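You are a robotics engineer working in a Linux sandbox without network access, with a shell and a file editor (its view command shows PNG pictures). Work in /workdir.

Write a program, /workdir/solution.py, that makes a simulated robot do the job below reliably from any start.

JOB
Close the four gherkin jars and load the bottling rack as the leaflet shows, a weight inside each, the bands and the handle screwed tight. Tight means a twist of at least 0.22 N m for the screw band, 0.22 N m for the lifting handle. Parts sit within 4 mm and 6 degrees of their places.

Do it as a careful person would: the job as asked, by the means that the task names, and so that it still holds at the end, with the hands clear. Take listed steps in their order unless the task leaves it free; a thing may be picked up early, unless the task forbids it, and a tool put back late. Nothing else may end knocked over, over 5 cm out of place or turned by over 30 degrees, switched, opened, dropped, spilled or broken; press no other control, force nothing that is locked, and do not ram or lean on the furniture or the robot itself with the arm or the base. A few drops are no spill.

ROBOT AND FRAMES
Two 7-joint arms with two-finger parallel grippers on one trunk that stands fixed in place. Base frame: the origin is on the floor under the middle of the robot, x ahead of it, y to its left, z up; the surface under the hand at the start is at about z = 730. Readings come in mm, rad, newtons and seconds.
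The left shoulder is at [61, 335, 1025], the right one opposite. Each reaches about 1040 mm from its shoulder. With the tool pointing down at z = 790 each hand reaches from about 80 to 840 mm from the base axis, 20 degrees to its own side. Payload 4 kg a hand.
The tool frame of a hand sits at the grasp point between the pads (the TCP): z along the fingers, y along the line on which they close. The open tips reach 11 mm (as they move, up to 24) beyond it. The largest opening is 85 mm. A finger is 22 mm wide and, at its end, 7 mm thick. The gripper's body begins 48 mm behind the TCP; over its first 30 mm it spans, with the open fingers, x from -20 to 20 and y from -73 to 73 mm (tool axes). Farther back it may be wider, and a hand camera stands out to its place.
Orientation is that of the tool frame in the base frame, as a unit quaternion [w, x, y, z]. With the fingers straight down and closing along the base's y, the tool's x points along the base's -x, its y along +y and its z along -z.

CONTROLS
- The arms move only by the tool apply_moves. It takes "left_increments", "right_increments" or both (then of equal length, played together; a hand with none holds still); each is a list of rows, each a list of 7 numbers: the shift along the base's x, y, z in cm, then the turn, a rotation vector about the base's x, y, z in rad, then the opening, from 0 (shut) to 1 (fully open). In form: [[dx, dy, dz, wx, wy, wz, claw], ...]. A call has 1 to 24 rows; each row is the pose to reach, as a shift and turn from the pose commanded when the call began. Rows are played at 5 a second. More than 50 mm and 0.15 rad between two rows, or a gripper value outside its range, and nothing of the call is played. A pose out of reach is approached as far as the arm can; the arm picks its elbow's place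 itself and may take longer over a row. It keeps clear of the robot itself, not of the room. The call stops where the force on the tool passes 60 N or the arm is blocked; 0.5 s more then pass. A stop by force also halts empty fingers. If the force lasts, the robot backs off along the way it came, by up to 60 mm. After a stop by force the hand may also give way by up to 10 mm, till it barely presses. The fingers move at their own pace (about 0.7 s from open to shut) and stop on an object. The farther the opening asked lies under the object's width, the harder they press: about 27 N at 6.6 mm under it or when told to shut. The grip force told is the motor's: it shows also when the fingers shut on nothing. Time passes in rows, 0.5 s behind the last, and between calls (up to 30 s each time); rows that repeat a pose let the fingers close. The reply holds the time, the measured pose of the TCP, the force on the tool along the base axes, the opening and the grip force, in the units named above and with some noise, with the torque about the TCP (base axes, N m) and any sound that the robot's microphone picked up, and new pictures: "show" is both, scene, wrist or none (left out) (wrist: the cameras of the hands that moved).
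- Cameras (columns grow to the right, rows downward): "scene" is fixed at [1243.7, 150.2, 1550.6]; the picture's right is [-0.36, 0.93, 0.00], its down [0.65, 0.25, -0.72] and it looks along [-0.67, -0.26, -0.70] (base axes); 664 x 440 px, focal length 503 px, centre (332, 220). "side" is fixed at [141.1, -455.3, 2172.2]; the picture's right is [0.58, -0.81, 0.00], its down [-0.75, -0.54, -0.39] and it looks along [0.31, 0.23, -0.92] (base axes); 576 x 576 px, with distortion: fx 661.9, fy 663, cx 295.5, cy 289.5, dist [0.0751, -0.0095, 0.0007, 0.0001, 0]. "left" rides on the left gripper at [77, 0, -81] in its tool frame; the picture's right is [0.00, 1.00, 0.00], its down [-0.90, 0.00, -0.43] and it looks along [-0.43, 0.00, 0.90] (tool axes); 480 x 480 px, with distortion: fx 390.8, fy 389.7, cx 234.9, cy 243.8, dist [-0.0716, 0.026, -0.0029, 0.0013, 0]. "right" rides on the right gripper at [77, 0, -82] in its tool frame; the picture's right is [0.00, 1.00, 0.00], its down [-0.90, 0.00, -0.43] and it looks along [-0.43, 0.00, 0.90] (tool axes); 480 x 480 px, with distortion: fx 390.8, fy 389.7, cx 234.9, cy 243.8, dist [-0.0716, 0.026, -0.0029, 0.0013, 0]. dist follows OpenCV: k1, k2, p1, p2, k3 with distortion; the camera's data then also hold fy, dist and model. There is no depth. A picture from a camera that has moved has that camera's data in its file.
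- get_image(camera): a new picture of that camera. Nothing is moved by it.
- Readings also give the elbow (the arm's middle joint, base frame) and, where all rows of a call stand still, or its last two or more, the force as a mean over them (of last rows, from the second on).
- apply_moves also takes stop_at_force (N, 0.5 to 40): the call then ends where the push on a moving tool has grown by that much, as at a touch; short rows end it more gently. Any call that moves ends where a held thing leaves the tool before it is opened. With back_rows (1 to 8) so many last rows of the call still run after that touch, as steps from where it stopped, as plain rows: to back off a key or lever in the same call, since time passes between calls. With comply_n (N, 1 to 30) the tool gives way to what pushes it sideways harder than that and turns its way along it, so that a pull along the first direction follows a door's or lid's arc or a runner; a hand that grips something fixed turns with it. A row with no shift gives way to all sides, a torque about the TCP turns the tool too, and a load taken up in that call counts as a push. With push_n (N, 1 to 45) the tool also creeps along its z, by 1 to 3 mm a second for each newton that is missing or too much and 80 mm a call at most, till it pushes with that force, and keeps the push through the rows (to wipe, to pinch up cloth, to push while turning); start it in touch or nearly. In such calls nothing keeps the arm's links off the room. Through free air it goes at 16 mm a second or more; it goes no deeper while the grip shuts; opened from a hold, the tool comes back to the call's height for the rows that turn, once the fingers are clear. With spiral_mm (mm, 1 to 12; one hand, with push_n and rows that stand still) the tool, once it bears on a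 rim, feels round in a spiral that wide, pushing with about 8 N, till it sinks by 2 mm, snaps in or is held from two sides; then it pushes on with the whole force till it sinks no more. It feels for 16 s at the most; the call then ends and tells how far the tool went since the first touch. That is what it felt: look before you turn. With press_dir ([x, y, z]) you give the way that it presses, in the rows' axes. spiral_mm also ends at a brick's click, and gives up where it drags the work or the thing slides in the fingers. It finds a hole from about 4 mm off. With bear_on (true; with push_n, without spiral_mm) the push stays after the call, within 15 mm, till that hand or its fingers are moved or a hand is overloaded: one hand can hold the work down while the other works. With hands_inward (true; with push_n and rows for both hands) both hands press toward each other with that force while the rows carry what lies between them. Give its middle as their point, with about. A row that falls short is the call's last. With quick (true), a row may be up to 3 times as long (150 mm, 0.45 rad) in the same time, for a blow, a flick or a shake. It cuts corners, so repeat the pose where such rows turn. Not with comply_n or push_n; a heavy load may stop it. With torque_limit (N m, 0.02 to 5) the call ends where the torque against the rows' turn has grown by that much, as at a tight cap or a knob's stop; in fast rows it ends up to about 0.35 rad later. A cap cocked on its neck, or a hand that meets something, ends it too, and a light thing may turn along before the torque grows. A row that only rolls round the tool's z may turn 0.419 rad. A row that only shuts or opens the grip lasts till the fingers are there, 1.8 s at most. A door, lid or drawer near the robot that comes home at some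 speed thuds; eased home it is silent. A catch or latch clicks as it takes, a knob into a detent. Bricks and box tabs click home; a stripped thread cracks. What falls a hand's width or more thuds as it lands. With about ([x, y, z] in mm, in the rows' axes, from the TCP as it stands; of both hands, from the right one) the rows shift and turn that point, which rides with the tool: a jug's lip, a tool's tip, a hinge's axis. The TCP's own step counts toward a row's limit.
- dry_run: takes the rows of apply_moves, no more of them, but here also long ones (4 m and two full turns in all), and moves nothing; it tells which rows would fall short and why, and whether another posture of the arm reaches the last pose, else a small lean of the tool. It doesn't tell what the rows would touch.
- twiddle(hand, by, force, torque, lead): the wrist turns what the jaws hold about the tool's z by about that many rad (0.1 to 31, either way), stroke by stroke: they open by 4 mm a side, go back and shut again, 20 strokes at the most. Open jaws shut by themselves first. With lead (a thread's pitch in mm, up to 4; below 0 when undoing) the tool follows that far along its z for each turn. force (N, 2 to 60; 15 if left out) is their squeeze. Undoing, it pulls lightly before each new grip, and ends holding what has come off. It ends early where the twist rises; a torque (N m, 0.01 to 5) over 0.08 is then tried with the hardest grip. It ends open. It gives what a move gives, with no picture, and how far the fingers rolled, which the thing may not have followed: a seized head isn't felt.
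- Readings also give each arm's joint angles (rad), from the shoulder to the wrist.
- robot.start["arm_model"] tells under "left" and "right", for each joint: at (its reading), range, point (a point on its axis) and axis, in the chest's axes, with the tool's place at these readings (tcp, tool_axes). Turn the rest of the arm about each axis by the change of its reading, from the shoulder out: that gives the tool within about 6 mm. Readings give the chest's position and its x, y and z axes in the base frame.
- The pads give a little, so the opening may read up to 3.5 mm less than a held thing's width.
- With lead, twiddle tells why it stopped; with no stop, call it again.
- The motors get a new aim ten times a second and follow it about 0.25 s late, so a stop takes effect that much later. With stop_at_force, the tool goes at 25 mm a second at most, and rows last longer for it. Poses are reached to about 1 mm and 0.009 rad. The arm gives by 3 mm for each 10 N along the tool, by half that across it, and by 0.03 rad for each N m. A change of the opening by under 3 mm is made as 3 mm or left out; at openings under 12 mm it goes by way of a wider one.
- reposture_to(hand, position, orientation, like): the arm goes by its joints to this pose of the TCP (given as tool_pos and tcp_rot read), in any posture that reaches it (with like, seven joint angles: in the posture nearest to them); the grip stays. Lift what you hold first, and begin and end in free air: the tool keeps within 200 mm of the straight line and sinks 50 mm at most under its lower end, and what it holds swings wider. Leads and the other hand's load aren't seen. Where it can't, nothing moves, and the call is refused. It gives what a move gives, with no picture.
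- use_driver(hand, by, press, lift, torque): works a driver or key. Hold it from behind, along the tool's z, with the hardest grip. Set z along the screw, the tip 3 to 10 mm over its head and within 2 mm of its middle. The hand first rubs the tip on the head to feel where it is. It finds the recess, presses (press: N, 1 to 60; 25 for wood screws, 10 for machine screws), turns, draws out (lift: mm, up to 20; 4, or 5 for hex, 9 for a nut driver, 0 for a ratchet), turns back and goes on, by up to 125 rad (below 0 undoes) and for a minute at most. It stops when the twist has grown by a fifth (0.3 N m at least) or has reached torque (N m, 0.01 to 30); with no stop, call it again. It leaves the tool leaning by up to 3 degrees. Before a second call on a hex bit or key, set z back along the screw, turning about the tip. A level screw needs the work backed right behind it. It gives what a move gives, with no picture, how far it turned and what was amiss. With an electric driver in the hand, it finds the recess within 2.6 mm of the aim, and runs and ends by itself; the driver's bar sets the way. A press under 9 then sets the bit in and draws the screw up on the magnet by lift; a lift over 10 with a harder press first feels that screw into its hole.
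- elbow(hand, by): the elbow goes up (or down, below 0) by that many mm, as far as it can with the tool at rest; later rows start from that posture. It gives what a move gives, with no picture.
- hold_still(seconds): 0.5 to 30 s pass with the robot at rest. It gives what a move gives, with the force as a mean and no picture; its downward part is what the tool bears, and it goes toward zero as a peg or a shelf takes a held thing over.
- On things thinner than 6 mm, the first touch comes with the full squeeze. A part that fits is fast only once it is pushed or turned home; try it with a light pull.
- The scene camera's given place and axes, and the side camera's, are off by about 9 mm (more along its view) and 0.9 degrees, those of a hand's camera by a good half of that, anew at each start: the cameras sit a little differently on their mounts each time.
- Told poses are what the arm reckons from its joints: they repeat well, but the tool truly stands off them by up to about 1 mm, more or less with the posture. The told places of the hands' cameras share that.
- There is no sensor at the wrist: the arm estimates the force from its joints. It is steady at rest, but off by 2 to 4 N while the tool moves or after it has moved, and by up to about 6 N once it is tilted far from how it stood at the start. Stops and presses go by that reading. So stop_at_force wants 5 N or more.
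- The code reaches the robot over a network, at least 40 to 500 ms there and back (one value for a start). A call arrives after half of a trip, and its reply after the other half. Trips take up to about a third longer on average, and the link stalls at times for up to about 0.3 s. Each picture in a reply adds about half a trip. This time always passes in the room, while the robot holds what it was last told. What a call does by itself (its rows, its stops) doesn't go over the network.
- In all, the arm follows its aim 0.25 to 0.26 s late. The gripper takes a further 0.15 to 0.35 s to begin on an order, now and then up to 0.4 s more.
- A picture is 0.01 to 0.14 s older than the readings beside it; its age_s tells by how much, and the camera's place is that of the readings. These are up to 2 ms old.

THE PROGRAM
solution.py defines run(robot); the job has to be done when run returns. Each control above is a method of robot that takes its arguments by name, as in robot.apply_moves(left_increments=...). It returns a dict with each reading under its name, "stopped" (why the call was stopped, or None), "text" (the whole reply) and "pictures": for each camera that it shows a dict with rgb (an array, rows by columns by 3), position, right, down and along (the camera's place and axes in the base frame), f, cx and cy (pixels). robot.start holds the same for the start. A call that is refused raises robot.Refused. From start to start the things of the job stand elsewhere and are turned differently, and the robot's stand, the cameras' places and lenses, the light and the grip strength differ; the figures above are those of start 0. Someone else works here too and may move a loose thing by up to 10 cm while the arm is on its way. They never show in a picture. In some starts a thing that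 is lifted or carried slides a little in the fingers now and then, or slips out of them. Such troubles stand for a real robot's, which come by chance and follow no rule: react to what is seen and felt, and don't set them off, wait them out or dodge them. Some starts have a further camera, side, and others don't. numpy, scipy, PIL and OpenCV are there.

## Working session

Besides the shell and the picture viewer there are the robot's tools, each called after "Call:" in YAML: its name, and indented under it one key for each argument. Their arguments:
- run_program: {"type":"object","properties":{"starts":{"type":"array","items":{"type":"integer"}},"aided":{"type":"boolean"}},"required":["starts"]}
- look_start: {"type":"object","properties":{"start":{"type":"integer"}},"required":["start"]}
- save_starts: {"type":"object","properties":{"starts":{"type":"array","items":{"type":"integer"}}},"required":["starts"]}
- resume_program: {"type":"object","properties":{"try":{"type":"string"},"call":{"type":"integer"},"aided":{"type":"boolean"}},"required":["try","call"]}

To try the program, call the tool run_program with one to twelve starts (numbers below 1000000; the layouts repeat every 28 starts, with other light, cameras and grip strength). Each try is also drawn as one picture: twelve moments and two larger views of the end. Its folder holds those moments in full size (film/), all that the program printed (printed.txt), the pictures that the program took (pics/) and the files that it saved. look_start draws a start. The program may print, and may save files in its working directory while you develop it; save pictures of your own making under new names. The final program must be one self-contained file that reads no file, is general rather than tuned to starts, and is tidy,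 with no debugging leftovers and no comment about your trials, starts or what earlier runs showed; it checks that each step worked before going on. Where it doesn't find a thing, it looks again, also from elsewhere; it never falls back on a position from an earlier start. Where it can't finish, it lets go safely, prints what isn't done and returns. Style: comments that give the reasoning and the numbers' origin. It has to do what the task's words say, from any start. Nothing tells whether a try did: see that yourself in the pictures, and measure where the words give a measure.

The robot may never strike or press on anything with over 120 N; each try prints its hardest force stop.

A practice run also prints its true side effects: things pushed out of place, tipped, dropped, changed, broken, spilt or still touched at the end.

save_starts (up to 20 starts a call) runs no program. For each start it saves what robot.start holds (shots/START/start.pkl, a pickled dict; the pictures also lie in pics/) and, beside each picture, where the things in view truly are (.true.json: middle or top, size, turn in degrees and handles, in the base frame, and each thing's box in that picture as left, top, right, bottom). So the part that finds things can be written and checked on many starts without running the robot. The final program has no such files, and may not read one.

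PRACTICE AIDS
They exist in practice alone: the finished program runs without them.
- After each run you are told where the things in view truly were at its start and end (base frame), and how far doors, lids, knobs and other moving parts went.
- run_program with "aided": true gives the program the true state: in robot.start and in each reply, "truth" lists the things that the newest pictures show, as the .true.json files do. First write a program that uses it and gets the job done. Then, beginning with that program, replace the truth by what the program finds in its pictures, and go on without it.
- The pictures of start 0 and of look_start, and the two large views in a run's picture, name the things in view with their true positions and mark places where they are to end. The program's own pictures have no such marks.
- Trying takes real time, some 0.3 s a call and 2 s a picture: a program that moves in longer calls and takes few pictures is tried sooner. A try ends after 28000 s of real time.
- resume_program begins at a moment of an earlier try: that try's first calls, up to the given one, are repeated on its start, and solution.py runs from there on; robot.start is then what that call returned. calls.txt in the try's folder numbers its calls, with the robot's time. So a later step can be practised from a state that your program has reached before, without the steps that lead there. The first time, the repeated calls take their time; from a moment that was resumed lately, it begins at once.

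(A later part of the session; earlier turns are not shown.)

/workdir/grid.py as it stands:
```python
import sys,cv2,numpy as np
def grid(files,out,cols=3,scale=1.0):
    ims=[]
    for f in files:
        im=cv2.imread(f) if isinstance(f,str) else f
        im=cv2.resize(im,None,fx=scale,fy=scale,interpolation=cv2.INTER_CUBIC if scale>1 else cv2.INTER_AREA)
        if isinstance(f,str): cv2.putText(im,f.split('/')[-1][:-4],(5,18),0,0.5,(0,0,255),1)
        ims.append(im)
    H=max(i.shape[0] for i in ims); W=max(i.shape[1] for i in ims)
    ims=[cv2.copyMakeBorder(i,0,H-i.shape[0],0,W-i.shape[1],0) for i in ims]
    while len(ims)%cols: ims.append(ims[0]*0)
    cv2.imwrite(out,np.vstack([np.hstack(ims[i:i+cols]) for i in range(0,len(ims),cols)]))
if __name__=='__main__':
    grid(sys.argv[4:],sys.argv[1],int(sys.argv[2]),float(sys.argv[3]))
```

```bash
cd /workdir; cat src/h_job.py
```

```text
# ---------------------------------------------------------------- the job

TOUCH = 8.0         # N; well over the 2 to 4 N by which the force reading strays
HOVER = 14.0        # a part waits this far over its rim for the last picture
SEEN = 0.36         # the least edge strength of a thing that is there; the bare table gives up to 0.25
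UPEND = np.radians(50)      # the lean for taking the lying handle: 50 degrees one way, then 40 the other


class Job:
    def __init__(self, robot):
        self.arms = [Arm(robot, side) for side in ("left", "right")]
        self.scene = Scene(self.arms)
        self.busy = None            # the arm that isn't parked
        self.stale = True           # whether the table needs a new look
        self.rounds = 0             # of looking

    # ------------------------------------------------------------ looking and moving

    def look_round(self, arm):
        """Pictures of the arm's half of the table; each round takes them from other places."""
        self.hand_over_to(arm)
        vary = np.array([-30 * (self.rounds % 2), 35 * ((self.rounds + 1) % 3 - 1), 0, 0.4 * ((self.rounds + 1) % 3 - 1), 0])
        views, parked = [], mirrored(arm, *PARKED)
        self.park(arm)
        for pose in HIGH_VIEWS + LOW_VIEWS * (arm.cast is None):
            if arm.go(mirrored(arm, *(pose + vary)), rest=2, show=True):
                raise Hitch("the arm was stopped while looking")
            views.append(arm.view())
        arm.go(parked)
        cast = table_cast(views) if arm.cast is None else arm.cast
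        for view in views:
            view.sort_colours(cast)
        if arm.cast is None:
            mount, miss = calibrate(views)
            note("mount", arm.side, mount.round(2), round(miss, 2))
            if miss > 1:
                raise Hitch("the camera's pictures don't agree")
            arm.mount, arm.cast = mount, cast
            for view in views:
                view.remount(mount)
                view.mask_fingers()
                view.sort_colours(cast)
        return views

    def survey(self):
        """Looks over the whole table, and a second time if something is missing."""
        views = []
        for _ in range(2):
            views += [view for arm in self.arms for view in self.look_round(arm)]
            self.rounds += 1
            if self.scene.take_stock(views):
                break
        dump(self)
        self.stale = False

    def park(self, arm):
        """Takes the open hand out of the way; with no known route, it rises first."""
        arm.claw, parked = 85.0, mirrored(arm, *PARKED)
        if np.abs(arm.aim - parked).max() < 0.1:
            return
        path = None
        if self.scene.walls is not None:
            path = self.scene.route(arm, arm.aim, parked, hand_points(85), None, TABLE + 150)
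        if path is None:
            high = raised(arm.aim, max(parked[2] - arm.aim[2], 0))
            path = [*line(arm.aim, high), *line(high, parked)]
        if arm.play(path):
            raise Hitch("the hand was stopped on its way aside")

    def hand_over_to(self, arm):
        """One arm works at a time, while the other waits at its side."""
        for other in self.arms:
            if other is not arm:
                self.park(other)
        self.busy = arm

    def travel(self, arm, end, show=False):
        """An empty hand stays over the height of a jar, wherever one may stand; a load stays low."""
        points, floor = hand_points(arm.claw or arm.width, arm.width), TABLE + 105
        if arm.load:
            points, floor = np.vstack([points, load_points(arm.load.kind, arm.held)]), TABLE + 15
        path = self.scene.route(arm, arm.aim, end, points, arm.load, floor)
        if path is None:
            raise Hitch("there is no free way for the hand")
        stopped = arm.play(path, rest=2 * show, show=show)
        self.check_hold(arm)
        if stopped or np.linalg.norm(arm.tool.p - end[:3]) > 8:
            raise Hitch("the hand didn't arrive")

    @staticmethod
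    def check_hold(arm):
        if arm.load and arm.width < arm.grip.width - 6:
            name, arm.load = arm.load.kind.name, None
            raise Hitch(f"the {name} slipped out of the fingers")

    # ------------------------------------------------------------ taking and setting down

    def take(self, grasp):
        """Looks at the thing from close by, lowers the hand with care, and checks what it grips."""
        arm, thing, grip = grasp.arm, grasp.thing, grasp.grip
        self.hand_over_to(arm)
        arm.claw = grip.opening
        self.travel(arm, grasp.look, show=True)
        arm.adopt_reading()
        before = thing.pose
        neighbours = shape_of(other for other in self.scene.others(thing) if apart(other.pose.p, before.p) < 160)
        strength = settle(thing, [arm.view()], 9, np.degrees(8 / thing.kind.radius), neighbours)
        note("look", thing.kind.name, arm.side, round(strength, 2), thing.pose.p[:2].round(1), (thing.pose.p - before.p)[:2].round(1), round(np.degrees(wrap(thing.pose.yaw - before.yaw)), 1), "lean", round(np.degrees(grasp.lean)), "merit", round(grasp.merit, 1))
        if strength < SEEN:
            raise Hitch(f"the {thing.kind.name} is no longer where it was")
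        if grip.flats:
            grasp.yaw += wrap(thing.pose.yaw - before.yaw)
        if arm.play([*line(arm.aim, grasp.look), *line(grasp.look, grasp.aim, 15)], stop_at_force=TOUCH):
            raise Hitch(f"the fingers met something on the way to the {thing.kind.name}")
        arm.set_claw(0)
        if abs(arm.width - grip.width) > 3.5:
            raise Hitch(f"the fingers didn't get hold of the {thing.kind.name}")
        arm.load, arm.grip, arm.held = thing, grip, arm.tool.inverse() @ thing.pose

    def release(self, arm, opening, rise):
        """Opens, rises straight up and returns a picture of what was let go."""
        arm.load = None
        arm.set_claw(opening)
        arm.adopt_reading()
        arm.go(raised(arm.aim, rise), step=20, rest=2, show=True)
        return arm.view()

    def set_down(self, arm, aim):
        """Lowers the load, which is just over its spot, until it stands, and checks that it stays."""
        thing = arm.load
        arm.go(raised(aim, -2), step=6, stop_at_force=TOUCH - 1)
        self.check_hold(arm)
        standing = tool_pose(aim) @ arm.held
        thing.pose = Pose.level(standing.p, standing.yaw)
        view = self.release(arm, arm.grip.opening, thing.top - arm.aim[2] + 60)
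        strength = settle(thing, [view], 9, np.degrees(8 / thing.kind.radius))
        note("down", thing.kind.name, round(strength, 2), (thing.pose.p - standing.p)[:2].round(1), round(np.degrees(wrap(thing.pose.yaw - standing.yaw)), 1))
        if strength < SEEN:
            raise Hitch(f"the {thing.kind.name} didn't stay where it was set down")

    def shift(self, things, accept):
        """Moves one of the things to a free spot that `accept` agrees to, or else a neighbour that hems them in."""
        scene = self.scene
        plan = scene.plan_shift(things, accept)
        if plan is None:
            def distance(thing):
                return min(apart(thing.pose.p, other.pose.p) - thing.kind.radius for other in things)
            plan = scene.plan_shift([thing for thing in scene.loose if thing not in things and distance(thing) < 110],
                                    lambda moved, thing: distance(moved) > 130 and scene.can_take(moved, thing))
        if plan is None:
            raise Hitch(f"no way is found to fetch the {things[0].kind.name}")
        grasp, aim = plan
        self.take(grasp)
        aim = aim_to_hold(grasp.arm.held, tool_pose(aim)(grasp.held.p), aim[3])
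        self.travel(grasp.arm, raised(aim, 15))
        self.set_down(grasp.arm, aim)

    def bring_rack_nearer(self, goal):
        """Clears one thing out of the rack's lane or, once that is free, carries the rack by its post."""
        scene = self.scene
        in_way = [thing for thing in scene.loose if scene.in_lane(thing, goal, 12)]
        if in_way:
            return self.shift(in_way, lambda moved, thing: not scene.in_lane(moved, goal, 30) and scene.can_take(moved, thing))
        way = np.r_[goal - scene.rack.pose.p[:2], 0, 0, 0]
        grasps = ([grasp for grasp in scene.grasps(scene.rack, RACK.grip, lean)
                   if grasp.arm.reaches(grasp.aim + way) and grasp.arm.reaches(grasp.look + way)] for lean in LEANS)
        grasps = next(filter(None, grasps), None)
        if not grasps:
            raise Hitch("the rack is out of reach")
        grasp = max(grasps, key=lambda grasp: grasp.merit)
        arm = grasp.arm
        self.take(grasp)
        start, aim = scene.rack.pose, arm.aim + np.r_[goal - scene.rack.pose.p[:2], 0, 0, 0]
        # The outstretched arm gives about 15 mm under the rack's 14 N before it takes the weight.
        stopped = arm.go(raised(arm.aim, 18), step=5, rest=3) or arm.go(raised(aim, 12), step=14)
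        if stopped or arm.width < 10:
            arm.load = None
            raise Hitch("the rack couldn't be carried")
        arm.go(raised(aim, -3), step=4, stop_at_force=12)
        scene.move_assembly(Pose.level(goal, start.yaw) @ start.inverse())
        self.fit_assembly(self.release(arm, RACK.grip.opening, 110), 14, 14)

    def stand_handle_up(self, handle):
        """Takes the lying handle with the fingers leaning toward its boss, and leans them back by a quarter turn."""
        scene = self.scene

        def grasps(lying):
            return scene.grasps(lying, lying.kind.grip, UPEND, turns=[np.pi], instead_of=handle)

        for grasp in sorted(grasps(handle), key=lambda grasp: -grasp.merit):
            aim = scene.free_spot(grasp.arm, grasp.aim, handle, HANDLE, grasp.held @ ON_SIDE, grasp.grip.opening,
                                  lambda moved: scene.can_take(moved, handle))
            if aim is not None:
                break
        else:
            return self.shift([handle], lambda moved, _: any(grasp.merit > 5 for grasp in grasps(moved)))
        arm = grasp.arm
        self.take(grasp)
        handle.kind, arm.held = HANDLE, arm.held @ ON_SIDE
        self.travel(arm, raised(aim, 15))
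        self.set_down(arm, aim)

    # ------------------------------------------------------------ loading the rack

    def fit_assembly(self, view, shift, swing, blockers=()):
        scene = self.scene
        change, strength = fit(shape_of(scene.assembly), [view], Pose(scene.rack.pose.p),
                               (shift, shift, 0, 0, 0, swing), blockers)
        note("rack", round(strength, 2), (change(scene.rack.pose.p) - scene.rack.pose.p)[:2].round(2), round(np.degrees(change.yaw), 2))
        if strength < SEEN:
            raise Hitch("the rack isn't where it was")
        scene.move_assembly(change)

    def fit_load(self, arm, view):
        """Measures where the thing sits in the fingers, and leaves it out of the picture."""
        kind = arm.load.kind
        shape = placed(kind.shape, arm.tool @ arm.held)
        pinch = arm.tool @ Pose(arm.held([0, 0, kind.grip.height]))
        change, strength = fit(shape, [view], pinch, (4, 3, 0, 0, 0, 8 * (kind is RING)))
        # One picture tells little of height and tilt, so they are taken only if they fit plainly better.
        slid, better = fit(placed(shape, change), [view], change @ pinch, (7, 0, 7, 0, 12, 0))
        note("load", kind.name, round(strength, 2), (pinch.inverse() @ change @ pinch).p.round(2), round(np.degrees(change.yaw), 1), "slid", round(better, 2), (pinch.inverse() @ change.inverse() @ slid @ change @ pinch).p.round(1), round(np.degrees(slid.lean), 1))
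        if better > strength + 0.07:
            change, strength = slid @ change, better
        if strength < SEEN:
            raise Hitch(f"the {kind.name} has shifted in the fingers")
        arm.held = arm.tool.inverse() @ change @ arm.tool @ arm.held
        return placed(shape, change)

    def target(self, seat, place, height):
        jar = self.scene.loaded.get((JAR, place))
        return np.r_[(jar.pose.p if jar else self.scene.rack.pose([*place, 0]))[:2], TABLE + height]

    def square_turn(self, arm, yaw):
        """The turn near this one at which the load is parallel to the rack's sides."""
        if not arm.load.kind.period:
            return yaw
        load = tool_pose(aim_to_hold(arm.held, np.zeros(3), yaw)) @ arm.held
        return yaw + wrap(self.scene.rack.pose.yaw - load.yaw, QUARTER)

    def choose_turn(self, arm, seat, place):
        """The turn with room for the hand, and with the camera over the rack, where it sees most."""
        scene, foot = self.scene, self.target(seat, place, seat.lowest)
        hand, inward = hand_points(seat.release), bearing(scene.rack.pose.p - foot)
        obstacles = scene.obstacles(arm, arm.load)
        obstacles = obstacles[np.linalg.norm(obstacles[:, :2] - foot[:2], axis=1) > 5]
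        middle = arm.mid_roll(foot)

        def merit(yaw):
            aim = aim_to_hold(arm.held, foot, yaw)
            # A band's strokes lie about the line to the post, and all of them have to be within the wrist's range.
            strokes = yaw + wrap(inward - yaw, np.pi) if seat.kind is BAND else middle
            return (clearance(aim, hand, obstacles, ample=6) * 3 - 100 * (not arm.reaches(aim) or abs(strokes - middle) > 1.65)
                    - 4 * np.cos(yaw - inward) * any(place) - abs(yaw - middle) - abs(yaw - arm.aim[3]))

        return max((self.square_turn(arm, middle + by) for by in np.linspace(-1.95, 1.95, 27)), key=merit)

    def insert(self, arm, seat, place):
        """Holds the part over its place, measures both in one picture, and lowers it in."""
        yaw = self.choose_turn(arm, seat, place)

        def aim(height):
            return aim_to_hold(arm.held, self.target(seat, place, height), yaw)

        self.travel(arm, aim(seat.entry + HOVER), show=True)
        for attempt in range(3):
            arm.adopt_reading()
            view = arm.view()
            self.fit_assembly(view, 5, 3, self.fit_load(arm, view))
            yaw = self.square_turn(arm, yaw)
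            # A part that is to touch down is sent 4 mm farther than it can go.
            bottom = aim(seat.lowest - 4 * (seat.kind is not WEIGHT))
            above = aim(seat.entry + 8)
            arm.play([*line(arm.aim, above), above, *line(above, bottom, 4)], stop_at_force=TOUCH)
            self.check_hold(arm)
            proud = (arm.tool @ arm.held).p[2] - TABLE - seat.lowest
            note("insert", seat.kind.name, place, "try", attempt, "proud", round(proud, 1))
            if proud < 2.5:
                return
            arm.go(aim(seat.entry + HOVER), step=10, rest=2, show=True)
        raise Hitch(f"the {seat.kind.name} doesn't go in")

    def screw(self, arm, seat, place):
        """Turns the part clockwise, stroke by stroke, until it takes well over the twist that is asked for."""
        middle, sweep = arm.mid_roll(arm.aim), QUARTER
        if any(place):
            # At a band, the fingers have to keep 27 degrees off the post.
            middle, sweep = arm.aim[3] + wrap(bearing(self.scene.rack.pose.p - arm.tool.p) - arm.aim[3], np.pi), 1.1
        axis = arm.aim[:2].copy()
        needed = 2 * np.pi * (seat.lowest - seat.final) / seat.lead
        turned, idle = 0.0, []

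        def turn_by(angle, swing, **limits):
            end = np.r_[axis, arm.aim[2] + seat.lead * angle / (2 * np.pi), arm.aim[3] + angle, arm.aim[4]]
            return arm.go(end, swing=swing, **limits)

        def regrip(yaw):
            arm.set_claw(seat.release)
            arm.go(np.r_[axis, arm.aim[2], yaw, 0])
            arm.set_claw(0)

        while turned < needed + 2 * np.pi:
            if arm.aim[3] < middle - sweep + 0.02:
                regrip(arm.aim[3] + 2 * sweep)
            start = arm.aim[3]
            # The joints' own friction reads as up to 0.3 N m, so the limit has to lie above that.
            stopped = turn_by(middle - sweep - start, 0.132, torque_limit=0.45)
            turned += start - arm.aim[3]
            note("stroke", round(turned, 2), "of", round(needed, 2), stopped, arm.twist, arm.width, round(arm.tool.p[2], 1))
            if not stopped:
                idle.append(arm.twist)
                continue
            # At rest the reading is good to 0.15 N m; small steps build the twist up without stripping the thread.
            twists = [0.0]
            while len(twists) < 10:
                turn_by(-0.025, 0.1)
                twists.append(arm.twist - np.median(idle or [0]))
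                if twists[-1] > 0.6 or min(twists[-2:]) > 0.42:
                    note("tight", np.round(twists, 2), round(np.degrees(wrap(arm.tool.yaw - self.scene.rack.pose.yaw, QUARTER))))
                    if turned < needed * 0.6:
                        raise Hitch(f"the {seat.kind.name} jams on its thread")
                    if any(place):
                        # The jar has turned along to the end of its 8 degrees of play; this squares it again.
                        arm.go(arm.aim + [0, 0, 0, np.radians(9.5), 0], swing=0.05)
                    return
            note("not tight", np.round(twists, 2))
        raise Hitch(f"the {seat.kind.name} doesn't get tight")

    def load(self, grasp, seat):
        """Puts the grasp's thing into the open place farthest from it, so that later ones have a free way."""
        scene, arm, thing = self.scene, grasp.arm, grasp.thing
        place = max(scene.places_for(arm, seat), key=lambda place: apart(self.target(seat, place, 0), thing.pose.p))
        self.take(grasp)
        self.insert(arm, seat, place)
        thing.pose = Pose.level(self.target(seat, place, 0), scene.rack.pose.yaw, TABLE + seat.final)
        if seat.lead:
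            arm.load = None
            self.screw(arm, seat, place)
            thing.pose = Pose.level(thing.pose.p, arm.tool.yaw, TABLE + seat.final)
        scene.loose.remove(thing)
        scene.loaded[seat.kind, place] = thing
        scene.doubted = seat.kind, place
        view = self.release(arm, seat.release, thing.top - arm.aim[2] + 65)
        self.fit_assembly(view, 3, 2)
        # A jar has 1.5 mm of play each way, and may shift as it is filled.
        stack = [other for (_, at), other in scene.loaded.items() if at == place]
        rest = shape_of(other for other in scene.assembly if other not in stack)
        change, _ = fit(shape_of(stack), [view], Pose(thing.pose.p), (2.5, 2.5, 0, 0, 0, 0), rest)
        for other in stack * any(place):
            other.pose = change @ other.pose
        _, strength = fit(thing.shape, [view], Pose(thing.pose.p), (1.5, 1.5, 0, 0, 0, 4 * bool(thing.kind.period)),
                          shape_of(other for other in scene.assembly if other is not thing))
        note("placed", thing.kind.name, round(strength, 2), change.p[:2].round(2), "in rack", scene.rack.pose.inverse()(thing.pose.p)[:2].round(1))
        if strength < SEEN * 0.8:
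            raise Hitch(f"the {thing.kind.name} isn't seen in its place")
        scene.doubted = None

    # ------------------------------------------------------------ the whole

    def advance(self, seat):
        """Makes one move toward filling the seat."""
        scene = self.scene
        # Beyond 635 mm from a shoulder, that hand can't come straight down onto the far pockets.
        if scene.span_to(scene.rack.pose.p) > 635:
            goal = scene.place_for_rack()
            if scene.span_to(goal) < scene.span_to(scene.rack.pose.p) - 15:
                return self.bring_rack_nearer(goal)
        things = [thing for thing in scene.loose if thing.kind.name == seat.kind.name]
        if not things:
            raise Hitch(f"no {seat.kind.name} is found")
        if things[0].kind is LYING_HANDLE:
            return self.stand_handle_up(things[0])
        arms = [arm for arm in self.arms if scene.places_for(arm, seat)]
        if not arms:
            raise Hitch("neither hand reaches the rack")
        grasps = [grasp for thing in things for grasp in scene.grasps(thing, thing.kind.grip, 0) if grasp.arm in arms]
        if not grasps:
            return self.shift(things, lambda moved, thing: scene.can_take(moved, thing, arms))
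        self.load(max(grasps, key=lambda grasp: grasp.merit + 3 * (grasp.arm is self.busy)), seat)

    def withdraw(self):
        """After a hitch: sets down what is held, opens and lifts the hand clear."""
        arm, scene = self.busy, self.scene
        if arm.load:
            aim = scene.free_spot(arm, arm.aim, arm.load, arm.load.kind, arm.held, arm.grip.opening, lambda moved: True)
            if aim is not None:
                try:
                    self.travel(arm, raised(aim, 15))
                    return self.set_down(arm, aim)
                except Hitch as hitch:
                    print("While setting it down:", hitch)
        arm.load = None
        arm.set_claw(min(max(arm.claw, arm.width + 8), 85))
        arm.adopt_reading()
        arm.go(raised(arm.aim, max(TABLE + 200 - arm.aim[2], 0)), step=20)

    def work(self):
        """Returns the seats that are still open."""
        scene = self.scene
        for _ in range(100):
            try:
                if self.stale:
                    self.survey()
                seats = [seat for seat in SEATS if scene.open_places(seat)]
                if not seats:
                    break
                self.advance(seats[0])
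                scene.setbacks = 0
            except Hitch as hitch:
                print("Hitch:", hitch)
                note("HITCH", hitch)
                self.withdraw()
                self.stale = True
                scene.setbacks += 1
                if scene.setbacks > 3:
                    break
        self.park(self.busy)
        return [seat for seat in SEATS if scene.open_places(seat)]


def run(robot):
    job = Job(robot)
    left = job.work()
    if left:
        print("Not done:", ", ".join(f"{len(job.scene.open_places(seat))} x {seat.kind.name}" for seat in left))
    else:
        print("The rack is loaded, with the bands and the handle tight.")
```

```bash
cd /workdir; cat src/c_view.py src/d_calibrate.py src/d_fit.py src/d_map.py
```

```text
# ---------------------------------------------------------------- pictures

def tip_reach(opening):
    """How far the fingertips stand beyond the grasp point: they swing on links 57.5 mm long."""
    return np.sqrt(57.5 ** 2 - (opening / 2 - 5.5) ** 2) - 33


def finger_boxes(opening):
    """One finger as boxes in the tool's frame (tip, pad, knuckle, links), each as its x, y and z spans."""
    face, tip = opening / 2, tip_reach(opening)
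    return [((-11, 11), (face, face + 7), (tip - 6, tip)),
            ((-11, 11), (face, face + 13), (tip - 38, tip - 6)),
            ((-14, 14), (face + 4, face + 24), (tip - 45, tip - 28)),
            ((-19, 19), (face + 4, face + 33), (-46, tip - 40))]


def sample(image, pixels):
    """The image's values at a 2-d array of pixels; zero outside it."""
    return cv2.remap(image, np.asarray(pixels, np.float32), None, cv2.INTER_LINEAR)


class View:
    """A hand camera's picture with its geometry.

    `mount` corrects the camera's told pose: a shift along its axes in mm, then a
    rotation vector in 1/200 rad (about a mm at the working distance).
    """

    def __init__(self, picture, tool, opening, mount):
        self.rgb = np.asarray(picture["rgb"], np.float32)
        self.tool, self.opening = tool, opening
        axes = np.array([picture["right"], picture["down"], picture["along"]], float).T
        self.told = Pose(picture["position"], Rotation.from_matrix(axes).as_matrix())
        self.focal = np.array([picture["f"], picture.get("fy", picture["f"])], float)
        self.centre = np.array([picture["cx"], picture["cy"]], float)
        self.distortion = np.array(picture.get("dist", [0] * 5), float)
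        logs = np.log(cv2.GaussianBlur(self.rgb, (0, 0), 1.5) + 4)
        red, green, blue = logs.transpose(2, 0, 1)
        self.tone = np.dstack([blue - red, green - (red + blue) / 2, logs.mean(2)])
        # Products of the slopes of log colour give an edge's strength across any direction.
        logs = np.log(cv2.GaussianBlur(self.rgb, (0, 0), 0.9) + 0.6 * np.median(self.rgb) + 1)
        across, down = cv2.Sobel(logs, -1, 1, 0) / 8, cv2.Sobel(logs, -1, 0, 1) / 8
        self.slopes = np.dstack([(across * across).sum(2), 2 * (across * down).sum(2), (down * down).sum(2)])
        self.remount(mount)
        self.mask_fingers()
        self.colours = {}

    def mask_fingers(self):
        """Marks as open the pixels that the hand's own fingers don't cover."""
        self.open = np.pad(np.ones(np.subtract(self.rgb.shape[:2], 6), np.float32), 3)
        for side, box in itertools.product((-1, 1), finger_boxes(self.opening)):
            self.cover(self.tool(np.array(list(itertools.product(*box))) * (1, side, 1)))

    def cover(self, points):
        """Leaves out the pixels in and just around the outline of these points."""
        outline = cv2.convexHull(self.project(points).round().astype(np.int32))
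        cv2.fillConvexPoly(self.open, outline, 0)
        cv2.polylines(self.open, [outline], True, 0, 7)

    def sort_colours(self, cast):
        """Sorts the pixels by how they differ from the table, whose blueness and greenness are `cast`.

        The table is a greyish blue: plain grey is about 0.25 less blue, in log colour.
        """
        blueness, greenness = (self.tone[..., :2] - cast).transpose(2, 0, 1)
        table = (blueness > -0.11) & (np.abs(greenness) < 0.035) & (self.open > 0)
        light = self.tone[..., 2] - np.median(self.tone[..., 2][table] if table.any() else self.tone[..., 2])
        table &= np.abs(light - 0.05) < 0.65
        table = cv2.medianBlur(table.astype(np.uint8), 5) > 0
        gold = blueness < -0.52
        other = ~table & ~gold
        glare = self.rgb.min(2) > 215
        masks = {"table": table, "any": ~table, "gold": gold | glare, "pale": other & (light > 0.3),
                 "green": other & (greenness > 0.05) & (light < 0.45),
                 "grey": other & (greenness < 0.065), "dark": other & (greenness < 0.065) & (light < 0.1)}
        self.colours = {name: mask * self.open for name, mask in masks.items()}

    def remount(self, mount):
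        self.pose = self.told @ Pose(mount[:3], Rotation.from_rotvec(mount[3:] / 200).as_matrix())
        self.eye = self.pose.p

    def project(self, points):
        local = (np.asarray(points, float) - self.eye) @ self.pose.R
        # The clip keeps points far outside the picture from folding back into it.
        flat = np.clip(local[..., :2] / np.maximum(local[..., 2:], 1e-3), -1.3, 1.3)
        x, y = flat[..., 0], flat[..., 1]
        k1, k2, p1, p2, k3 = self.distortion
        r = x * x + y * y
        gain = 1 + r * (k1 + r * (k2 + r * k3))
        bent = np.stack([x * gain + 2 * p1 * x * y + p2 * (r + 2 * x * x),
                         y * gain + p1 * (r + 2 * y * y) + 2 * p2 * x * y], -1)
        return bent * self.focal + self.centre

    def hit(self, pixels, z):
        """Where the rays through the pixels meet the level plane at z."""
        flat = (np.asarray(pixels, float).reshape(-1, 1, 2) - self.centre) / self.focal
        flat = cv2.undistortPoints(flat, np.eye(3), self.distortion).reshape(-1, 2)
        rays = np.c_[flat, np.ones(len(flat))] @ self.pose.R.T
        return self.eye + rays * (z - self.eye[2]) / rays[:, 2:]

    def edge_strength(self, pixels, normals):
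        """From 0 to 1, for rows of pixels and each row's direction; a slope of 6 % a pixel counts half."""
        weights = np.c_[normals[:, 0] ** 2, normals[:, 0] * normals[:, 1], normals[:, 1] ** 2]
        slope = np.sqrt(np.maximum((sample(self.slopes, pixels) * weights[:, None]).sum(2), 0))
        return slope / (slope + 0.06)


def table_cast(views):
    """The table's blueness and greenness in this camera: it fills most of the area in front of the robot."""
    grid = np.dstack([*np.mgrid[450:750:8, -500:500:8], np.full((38, 125), TABLE)])
    tones = [sample(view.tone, view.project(grid))[sample(view.open, view.project(grid)) == 1] for view in views]
    return np.median(np.vstack(tones), 0)[:2]


def table_pattern(view, corner, size):
    """The table's fine pattern as seen from straight above, a pixel a mm, and where it is seen."""
    grid = np.mgrid[:size, :size][::-1].transpose(1, 2, 0) + corner
    pixels = view.project(np.dstack([grid, np.full((size, size), TABLE)]))
    seen = sample(cv2.erode(view.colours["table"], np.ones((9, 9)), borderValue=0), pixels)
    shade = cv2.GaussianBlur(np.log(view.rgb[..., 0] + view.rgb[..., 1] + 5), (0, 0), 0.8)
    shade = sample(shade, pixels) * seen
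    fine, broad = (cv2.GaussianBlur(shade, (0, 0), s) / (cv2.GaussianBlur(seen, (0, 0), s) + 1e-4) for s in (1, 6))
    return (fine - broad) * seen, seen


def match_patches(first, second, reach, half=22):
    """Places in the first pattern, and the places within reach where the second shows the same."""
    shared = cv2.blur(first[1] * second[1], (2 * half + 1, 2 * half + 1)) > 0.9
    wide, found = half + reach, []
    for row, col in itertools.product(range(wide, len(shared) - wide, 30), repeat=2):
        if not shared[row, col]:
            continue
        fit = cv2.matchTemplate(second[0][row - wide:row + wide + 1, col - wide:col + wide + 1],
                                first[0][row - half:row + half + 1, col - half:col + half + 1], cv2.TM_CCOEFF_NORMED)
        _, best, _, (u, v) = cv2.minMaxLoc(fit)
        if best > 0.7 and 0 < min(u, v) and max(u, v) < 2 * reach:
            # The top of a parabola through the neighbours gives the fraction of a pixel.
            du, dv = ((b - a) / (2 * (2 * best - a - b) + 1e-9) for a, _, b in (fit[v, u - 1:u + 2], fit[v - 1:v + 2, u]))
            found.append([col, row, col + u - reach + du, row + v - reach + dv])
    return np.array(found).reshape(-1, 4)


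def calibrate(views):
    """The mount with which all of a hand camera's pictures put the table's pattern in the same place.

    Also returns how far the pictures still disagree, in mm.
    """
    size, mount = 720, np.zeros(6)
    corner = np.mean([view.hit(view.centre, TABLE)[0, :2] for view in views], 0) - size / 2

    def on_table(places):
        return np.c_[places + corner, np.full(len(places), TABLE)]

    def misses(trial):
        for view in views:
            view.remount(trial)
        # The last term holds the mount faintly to the told one.
        return np.concatenate([(a.hit(p, TABLE) - b.hit(q, TABLE))[:, :2].ravel() for a, b, p, q in pairs]
                              + [0.02 * trial])

    for reach in (28, 4):
        pairs = []
        for view in views:
            view.remount(mount)
        patterns = [table_pattern(view, corner, size) for view in views]
        for (a, first), (b, second) in itertools.combinations(zip(views, patterns), 2):
            found = match_patches(first, second, reach)
            if len(found):
                pairs.append((a, b, a.project(on_table(found[:, :2])), b.project(on_table(found[:, 2:]))))
        if len(pairs) < 4:
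            return mount, np.inf
        mount = optimize.least_squares(misses, mount, loss="soft_l1", f_scale=0.4).x
    return mount, float(np.median(np.abs(misses(mount))))


# ---------------------------------------------------------------- fitting shapes to pictures

def visible_edges(shape, view, blockers):
    """The shape's edge points that the picture shows, and the directions across the edges there."""
    points, ways = [], []
    for prism, pose in shape:
        own_points, own_ways = prism.edges(pose.inverse()(view.eye))
        points.append(pose(own_points))
        ways.append(own_ways @ pose.R.T)
    points, ways = np.vstack(points), np.vstack(ways)
    shown = sample(view.open, view.project(points)[None])[0] == 1
    shown[shown] = ~hidden(points[shown], view.eye, [*shape, *blockers])
    points, ways = points[shown], ways[shown]
    along = view.project(points + ways) - view.project(points)
    return points, along[:, ::-1] * (1, -1) / (np.linalg.norm(along, axis=1, keepdims=True) + 1e-9)


def motion(frame, change):
    """A shift along the frame's axes (mm) with a turn about them (degrees)."""
    return frame @ Pose(change[:3], Rotation.from_rotvec(np.radians(change[3:])).as_matrix()) @ frame.inverse()


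def best_change(shape, views, frame, trials, blockers, grain):
    """The one of the trial motions that brings most of the shape's edges onto edges in the pictures.

    Each edge point gets a profile of edge strength across it, in steps of half a
    pixel; a small motion only shifts the point along its profile. The profiles are
    widened to the trials' spacing, `grain`. Also returns the mean edge strength.
    """
    totals, count = np.zeros(len(trials)), 0
    for view in views:
        points, across = visible_edges(shape, view, blockers)
        if len(points) == 0:
            continue
        pixels = view.project(points)
        rates = np.stack([((view.project(motion(frame, way)(points)) - pixels) * across).sum(1)
                          for way in np.eye(6)])
        shifts = np.rint(2 * trials @ rates).astype(int)
        span = np.abs(shifts).max() + 1
        profiles = view.edge_strength(pixels[:, None] + across[:, None] * np.arange(-span, span + 1)[:, None] / 2, across)
        profiles = ndimage.maximum_filter1d(profiles, 1 + 2 * int(np.abs(grain @ np.abs(rates)).mean() / 2))
        totals += profiles[np.arange(len(points)), shifts + span].sum(1)
        count += len(points)
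    # A few edge points alone prove nothing, so the mean is taken over 20 at least.
    return trials[np.argmax(totals)], totals.max() / max(count, 20)


def fit(shape, views, frame, reach, blockers=()):
    """The motion that lays the shape on the pictures' edges, and how well it then fits (0 to 1).

    `reach` limits the search: three shifts and three turns in the frame's axes.
    """
    reach, total = np.array(reach, float), Pose()
    side = {1: 21, 2: 21, 3: 13}.get(np.count_nonzero(reach), 7)
    while True:
        trials = np.array(list(itertools.product(*(np.linspace(-r, r, side) if r else [0] for r in reach))))
        grain = reach * 2 / (side - 1)
        change, strength = best_change(placed(shape, total), views, total @ frame, trials, blockers, grain)
        total = motion(total @ frame, change) @ total
        if grain.max() < 0.2:
            return total, strength
        reach = np.minimum(1.5 * grain, reach / 2)


def settle(thing, views, shift, swing, blockers=()):
    """Fits a thing that stands level, within that many mm and degrees. Returns how well it fits."""
    change, strength = fit(thing.shape, views, Pose(thing.pose.p),
                           (shift, shift, 0, 0, 0, swing if thing.kind.period else 0), blockers)
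    thing.pose = change @ thing.pose
    return strength


# ---------------------------------------------------------------- finding things

CELL = 2.0
CORNER = np.array([200.0, -820.0])      # the map covers all that either arm can reach, and a margin
CELLS = np.dstack(np.mgrid[:460, :820]) * CELL + CORNER


def ring_mean(image, inner, outer):
    """The mean over a ring around each cell."""
    steps = np.arange(-int(outer / CELL), int(outer / CELL) + 1) * CELL
    radii = np.hypot(*np.meshgrid(steps, steps))
    kernel = ((inner <= radii) & (radii <= outer)).astype(np.float32)
    return cv2.filter2D(image, -1, kernel / kernel.sum(), borderType=cv2.BORDER_CONSTANT)


def covered(thing, margin):
    """The cells under a thing or within the margin of it."""
    return np.any([np.hypot(CELLS[..., 0] - x, CELLS[..., 1] - y) < radius + margin for x, y, radius, _ in thing.bulk], 0)


class Survey:
    """Several pictures laid onto one map of the table."""

    def __init__(self, views):
        self.views = views
        self.bare, self.seen = (np.max(layer, 0) for layer in self.lay("table", 0))

    def lay(self, colour, height):
        """For each picture, where it shows the colour at that height, and where it shows anything."""
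        grid = np.dstack([CELLS, np.full(CELLS.shape[:2], TABLE + height)]).astype(np.float32)
        pixels = [view.project(grid) for view in self.views]
        return ([sample(view.colours[colour], at) for view, at in zip(self.views, pixels)],
                [sample(view.open, at) for view, at in zip(self.views, pixels)])

    def likeness(self, kind):
        """High where the pictures agree on the kind's colour, with the table all around it."""
        inner, outer, height = kind.patch
        coloured, seen = (np.sum(layer, 0) for layer in self.lay(kind.colour, height))
        inside = ring_mean(coloured, inner, outer) / (ring_mean(seen, inner, outer) + 0.1)
        around = kind.radius + 2, kind.radius + 8
        return inside * ring_mean(self.bare, *around) / (ring_mean(self.seen, *around) + 0.05)

    def examine(self, kind, xy, others):
        """Fits a thing of that kind near xy in the nearest pictures, trying every way it may be turned."""
        middle = np.r_[xy, TABLE + kind.patch[2]]
        views = [view for view in self.views if sample(view.open, view.project([[middle]]))[0, 0] == 1]
        views = sorted(views, key=lambda view: np.linalg.norm(view.eye - middle))[:3]
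        blockers = shape_of(other for other in others if apart(other.pose.p, xy) < 200)
        # A fit can turn the outermost edge by about 14 mm, so the trials begin twice that far apart.
        swing = 14 / kind.radius
        trials = [Thing(kind, Pose.level(xy, yaw)) for yaw in np.arange(0, kind.period + 1e-6, 2 * swing)]
        strengths = [settle(thing, views, 14, np.degrees(swing), blockers) for thing in trials]
        return trials[np.argmax(strengths)], max(strengths)

    def candidates(self, kind, count, others):
        """The likeliest places of the kind apart from the others, each with its score."""
        likeness = self.likeness(kind)
        for other in others:
            likeness[covered(other, 8)] = 0
        for _ in range(count):
            cell = np.unravel_index(np.argmax(likeness), likeness.shape)
            if likeness[cell] < 0.3:
                return
            thing, strength = self.examine(kind, CELLS[cell], others)
            yield likeness[cell] * strength, thing
            likeness[np.linalg.norm(CELLS - CELLS[cell], axis=2) < 1.6 * kind.radius] = 0

    def find(self, kinds, count, others):
        """Up to that many things of these kinds, the surest first."""
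        found = [entry for kind in kinds for entry in self.candidates(kind, count + 2, others)]
        found.sort(key=lambda entry: -entry[0])
        note("find", kinds[0].name, [round(float(score), 2) for score, _ in found])
        # Colour times edges comes to 0.4 or more for a true part, and to about 0.2 for its likes.
        return [thing for score, thing in found[:count] if score > 0.3]

    def ground(self, things):
        """Each cell's distance from where the table's free top ends, and the walls as thin cylinders.

        Whatever is neither table nor a part counts as a wall (the leaflet's easel is one),
        except for the floor between the robot and the table.
        """
        labels, _ = ndimage.label(ndimage.binary_opening(self.bare > 0.5, iterations=2))
        top = labels == 1 + np.argmax(np.bincount(labels.ravel())[1:])
        # The near edge is straight, so a wide median rids it of notches and of bluish patches on the floor.
        beside = top.any(0)
        edge = np.zeros(len(beside))
        edge[beside] = ndimage.median_filter(top.argmax(0)[beside], 301)
        inward = (np.arange(len(top))[:, None] - edge) * CELL
        for thing in things:
            top |= covered(thing, 2)
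        free = ~ndimage.binary_opening(~top, iterations=9, border_value=1) & (inward > 0) & beside
        faces = CELLS[~free & ((inward > 30) | ~beside) & ndimage.binary_dilation(free)]
        faces = np.unique(np.round(faces / 8) * 8, axis=0)
        return ndimage.distance_transform_edt(free) * CELL, np.c_[faces, np.tile([0, np.inf], (len(faces), 1))]
```

```bash
cd /workdir; cat lab.py t/fake.py t/t3.py t/cover.py t/rz.py; ls t runs scenes
```

```text
"""dev helper: loads src/*.py into one namespace"""
import glob,pickle,json,os,sys,time
import numpy as np, cv2
ns={'__name__':'builtins','note':lambda *a:None,'trace':lambda *a:None,'keep':lambda *a:None,'dump':lambda *a:None}
for f in sorted(glob.glob('/workdir/src/[a-y]_*.py')): exec(compile(open(f).read(),f,'exec'),ns)
globals().update({k:v for k,v in ns.items() if not k.startswith('__')})
import grid
def truth(s):
    th={}
    for f in glob.glob(f'/workdir/shots/{s%28}/pics/*.true.json'):
        for t in json.load(open(f))['things']: th[(t['name'],tuple(t['centre']))]=t
    return list(th.values())
SS=[1,2,3,7,12,14,17,23,25,6,9,13]
def survey_views(s,side,mount=None):
    d=pickle.load(open(f'/workdir/runs/013_start{s}/survey.pkl','rb'))
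    return [View(p,Pose(a,R),w,np.zeros(6) if mount is None else mount) for p,a,R,w in d[side]]
mounts=pickle.load(open('/workdir/mounts.pkl','rb'))
def allviews(s):
    vs=[]
    for side in ('left','right'):
        m,c=mounts[(s,side)]
        v=survey_views(s,side,m)
        for x in v: x.sort_colours(c)
        vs+=v
    return vs
NAMES={'rack':'bottling rack','jar':'square gherkin jar','weight':'pickle weight','lid':'glass lid','band':'screw band','ring':'hold-down ring'}
def gray(a): return cv2.cvtColor((np.clip(a,0,1)*255).astype(np.uint8)[::-1,::-1].copy(),cv2.COLOR_GRAY2BGR)
def drawscene(d,k=0.5):
    im=gray(np.minimum(d['room'].astype(float),40)/80+0.2); im=cv2.resize(im,None,fx=2*k,fy=2*k)
    P=lambda x,y:(int((820-y)*k),int((1120-x)*k))
    for w in d['walls']: cv2.circle(im,P(*w[:2]),1,(0,0,255),-1)
    col=dict(RACK=(255,255,255),JAR=(0,200,0),WEIGHT=(180,220,255),LID=(255,255,0),BAND=(0,200,255),RING=(255,0,255),LYING_HANDLE=(0,0,0),HANDLE=(0,0,0))
    for n,p,R in d['assembly']+d['loose']:
        for b in Thing(ns[n],Pose(p,R)).bulk: cv2.circle(im,P(*b[:2]),int(b[2]*k),col[n],1)
    return im
def loadviews(run):
    out={}; f=open(f'/workdir/runs/{run}/views.pkl','rb')
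    while True:
        try: d=pickle.load(f)
        except EOFError: return out
        out[d['n']]=d
def mkthing(e): return Thing(ns[e[0]],Pose(e[1],e[2]))
def getview(run,n,V=None):
    d=(V or loadviews(run))[n]
    fs=sorted(glob.glob(f"/workdir/runs/{run}/pics/*_{d['side']}.json"))
    fs=[f for f in fs if abs(int(os.path.basename(f).split('_')[0])-n)<40 and np.allclose(json.load(open(f)).get('position',[0,0,0]),d['pic']['position'],atol=.06)]
    f=min(fs,key=lambda f:abs(int(os.path.basename(f).split('_')[0])-n))
    v=View(dict(d['pic'],rgb=cv2.imread(f[:-4]+'png')[...,::-1]),Pose(d['p'],d['R']),d['width'],d['mount'])
    if d['cast'] is not None: v.sort_colours(d['cast'])
    v.d=d; return v
def overlay(v,shapes,k=1.5,blockers=(),crop=None):
    im=cv2.resize(np.clip(v.rgb[...,::-1]*(110/np.median(v.rgb))**.6,0,255).astype(np.uint8),None,fx=k,fy=k,interpolation=cv2.INTER_CUBIC)
    for sh,col,bl in shapes:
        for p in v.project(visible_edges(sh,v,bl)[0]): cv2.circle(im,tuple(np.round((p+.5)*k-.5).astype(int).tolist()),1,col,-1)
    return im
def heldshape(v):
    h=v.d['held']; k=[x for x in (RACK,JAR,WEIGHT,LID,BAND,RING,HANDLE) if x.name==h[0]][0]
    return k,placed(k.shape,v.tool@Pose(h[1],h[2]))
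def show(run,ns_,k=1.0,cols=3):
    V=loadviews(run); ims=[]
    for n in ns_:
        v=getview(run,n,V); st=v.d['state']; sh=[]
        held=heldshape(v)[1] if v.d['held'] else []
        if st:
            sh.append((shape_of(map(mkthing,st['assembly'])),(0,255,0),held))
            if not held: sh.append((shape_of(map(mkthing,st['loose'])),(255,0,255),[]))
        if held: sh.append((held,(0,0,255),[]))
        im=overlay(v,sh,k); cv2.putText(im,str(n),(5,20),0,.7,(0,0,255),2); ims.append(im)
    grid.grid(ims,'/tmp/g.png',cols)
from lab import *
import time,traceback
class Fake:
    def __init__(s,k):
        s.start=pickle.load(open(f'/workdir/shots/{k}/start.pkl','rb')); s.st=dict(s.start); s.st['pictures']={}; s.rows=0; s.calls=0; s.w=0
    def apply_moves(s,show=None,**kw):
        side='left' if 'left_increments' in kw else 'right'; rows=np.array(kw[side+'_increments']); s.rows+=len(rows); s.calls+=1
        d=np.diff(np.vstack([np.zeros(7),rows]),axis=0)
        assert len(rows)<=24 and np.linalg.norm(d[:,:3],axis=1).max()<=5.0,rows
        Rs=Rotation.from_rotvec(np.vstack([np.zeros(3),rows[:,3:6]])); assert (Rs[1:]*Rs[:-1].inv()).magnitude().max()<=0.15,rows
        r=rows[-1]; w,x,y,z=s.st[side+'_tcp_rot']
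        q=(Rotation.from_rotvec(r[3:6])*Rotation.from_quat([x,y,z,w])).as_quat()
        s.st[side+'_tcp_rot']=[q[3],*q[:3]]; s.st[side+'_tool_pos']=np.array(s.st[side+'_tool_pos'])+10*r[:3]
        s.st[side+'_grip_width']=r[6]*85 or s.w
        return dict(s.st,stopped=None,text='')
ns['settle']=lambda *a,**k:1; ns['fit']=lambda *a,**k:(Pose(),1)
Arm.view=lambda s:None
def test(k,verbose=False,tweak=None):
    rb=Fake(k%28); job=Job(rb); log=[]
    d=pickle.load(open(f'/workdir/scenes/{k}.pkl','rb')); sc=job.scene
    def survey():
        if sc.rack is None:
            for a in job.arms: job.hand_over_to(a); job.park(a)
            mk=lambda e:Thing(ns[e[0]],Pose(e[1],e[2]))
            sc.rack=mk(d['assembly'][0]); sc.loose=[mk(e) for e in d['loose']]; sc.room=d['room'].astype(float); sc.walls=d['walls']
            if tweak: tweak(sc)
        job.stale=False
    job.survey=survey; job.screw=lambda *a:None
    take=job.take
    def mytake(g):
        rb.w=g.grip.width; log.append(f"{g.thing.kind.name[0] if g.thing.kind is not RACK else 'RACK'}{g.arm.side[0].upper()}{np.degrees(g.lean):.0f}"); take(g)
    job.take=mytake
    sd=job.set_down
    def mysd(*a): log[-1]+='*'; sd(*a)
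    job.set_down=mysd
    ns['note']=(lambda *a:print(*a)) if verbose else (lambda *a:None)
    t0=time.time(); p0=d['assembly'][0][1]
    try: left=job.work()
    except Exception: traceback.print_exc(); left='err'
    print(k,'LEFT' if left else 'ok',f'{time.time()-t0:.0f}s rows',rb.rows,'calls',rb.calls,p0[:2].round(),sc.rack.pose.p[:2].round(),' '.join(l for l in log if '*' in l or 'RACK' in l),flush=True)
    return job
if __name__=='__main__':
    for k in sys.argv[1:]: test(int(k))
sys_=__import__('sys'); sys_.path.insert(0,'t')
from fake import *
old=ns['route']
def r(arm,start,end,points,obstacles,floor):
    p=old(arm,start,end,points,obstacles,floor)
    if p is None and arm.load is not None and sys._getframe(2).f_code.co_name=='travel' or p is None and sys._getframe(2).f_code.co_name=='travel':
        via=(start+end)/2; path=ns['lay_path'](start,via,end,points,obstacles,floor)
        print('noroute',arm.side,start.round(2),end.round(2),arm.load and arm.load.kind.name, None if path is None else [(a.round(1).tolist(),round(np.linalg.norm(tool_pose(a)([0,0,-WRIST])-arm.shoulder))) for a in path if not arm.reaches(a,14)][:3])
    return p
ns['route']=r
for k in sys.argv[1:]: test(int(k))
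from lab import *
st=pickle.load(open('shots/0/start.pkl','rb')); a=Arm(type('R',(),{'start':st})(),'left'); pic=st['pictures']['left']
cam=a.tool.inverse()@View(pic,a.tool,85,np.zeros(6)).told
def mk(pose):
    aim=mirrored(a,*pose); t=tool_pose(aim); c=t@cam
    p=dict(pic,position=c.p,right=c.R[:,0],down=c.R[:,1],along=c.R[:,2]); print(pose,a.reaches(aim),'ymax',t(hand_points(85))[:,1].max().round(),'zmin',t(hand_points(85))[:,2].min().round())
    return View(p,t,85,np.zeros(6))
ims=[]
for P in ([(520, 110, 1070, -1.6, 0.445), (730, 110, 1070, 0.3, 0.6),(720, 400, 1070, 0.3, 0.6), (610, 430, 1090, 1.3, 0.6),(480, 400, 1070, 1.7, 0.445)],
          [(540, 130, 1070, -1.75, 0.55), (730, 110, 1070, 0.3, 0.6),(720, 400, 1070, 0.3, 0.6), (610, 430, 1090, 1.3, 0.6),(490, 380, 1070, 1.75, 0.5)]):
    g=np.dstack([CELLS,np.full(CELLS.shape[:2],745)])
    n=sum(sample(v.open,v.project(g)) for v in map(mk,P)); n=n+n[:,::-1]
    im=gray(n/5); cv2.rectangle(im,(20,(1120-960)//2),(800,(1120-300)//2),(0,0,255)); ims.append(im)
grid.grid(ims,'/tmp/g.png',2,.7)
from lab import *
def rzmap(v,pose,rs,zs,near=None):
    a=np.linspace(0,2*np.pi,90,endpoint=False); out=np.zeros((len(zs),len(rs))); cnt=out.copy()
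    eye=pose.inverse()(v.eye)
    for i,z in enumerate(zs):
        P=np.stack([np.outer(np.cos(a),rs),np.outer(np.sin(a),rs),np.full((len(a),len(rs)),z)],-1)
        px=v.project(pose(P)); m=len(rs)//2
        al=np.roll(px[:,m],-1,0)-np.roll(px[:,m],1,0); n=al[:,::-1]*(1,-1)/np.linalg.norm(al,axis=1,keepdims=True)
        ok=sample(v.open,px)==1
        out[i]=(v.edge_strength(px,n)*ok).sum(0); cnt[i]=ok.sum(0)
    return out,cnt
def collect(runs,name):
    for run in runs:
        V=loadviews(run); notes=open(f'runs/{run}/notes.txt').read().splitlines()
        for l in notes:
            w=l.split()
            if w[2] in('look','load') and w[3]==name and int(w[0]) in V:
                v=getview(run,int(w[0]),V)
                if w[2]=='load':
                    k,sh=heldshape(v); pose=v.tool@Pose(*v.d['held'][1:]); ch,_=fit(sh,[v],v.tool,(3,3,0,0,0,0)); yield 'load',v,ch@pose
                else:
                    t=min(map(mkthing,v.d['state']['loose']),key=lambda t:apart(t.pose.p,v.tool.p)+1000*(t.kind.name!=name)); settle(t,[v],6,10); yield 'look',v,t.pose
def plot(maps,rs,zs,k):
    ims=[]
    for o,c in maps:
        m=o/np.maximum(c,1); m=(m-m.min())/(m.max()-m.min()); im=cv2.applyColorMap((m[::-1]*255).astype(np.uint8),cv2.COLORMAP_VIRIDIS); im=cv2.resize(im,None,fx=k,fy=k,interpolation=cv2.INTER_CUBIC)
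        for j,r in enumerate(rs):
            if abs(r-round(r))<1e-6 and round(r)%2==0: cv2.putText(im,str(round(r)),(int(j*k),12),0,.35,(255,255,255),1); cv2.line(im,(int((j+.5)*k),14),(int((j+.5)*k),20),(255,255,255))
        for i,z in enumerate(zs[::-1]):
            if abs(z-round(z))<1e-6 and round(z)%4==0: cv2.putText(im,str(round(z)),(0,int((i+.5)*k)+4),0,.35,(255,255,255),1)
        ims.append(im)
        mx=ndimage.maximum_filter(m,9)==m; pk=sorted([(round((o/np.maximum(c,1))[i,j],2),rs[j].round(2),zs[i].round(2)) for i,j in np.argwhere(mx)],reverse=True)[:6]; print([tuple(map(float,p)) for p in pk])
    return ims
if __name__=='__main__':
    name=sys.argv[1]; r0,r1,z0,z1=map(float,sys.argv[2:6]); rs=np.arange(r0,r1,.25); zs=np.arange(z0,z1,.25); acc={}
    for tag,v,pose in collect(sys.argv[6:],name):
        o,c=rzmap(v,pose,rs,zs); a=acc.setdefault(tag,[0,0]); a[0]=a[0]+o; a[1]=a[1]+c
    print(list(acc)); grid.grid(plot(list(acc.values()),rs,zs,4),'/tmp/g.png',2)
runs:
003_start4
004_start0
005_start0
006_start0
007_start0
008_start0
009_start0
010_start1
010_start29
010_start32
010_start4
011_start0
012_start0
013_start1
013_start12
013_start13
013_start14
013_start17
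013_start2
013_start23
013_start25
013_start3
013_start6
013_start7
013_start9
014_start0
014_start1

scenes:
1.pkl
12.pkl
13.pkl
14.pkl
17.pkl
2.pkl
23.pkl
25.pkl
3.pkl
6.pkl
7.pkl
9.pkl

t:
cover.py
fake.py
mkscenes.py
q.py
rz.py
t1.py
t2.py
t3.py
```

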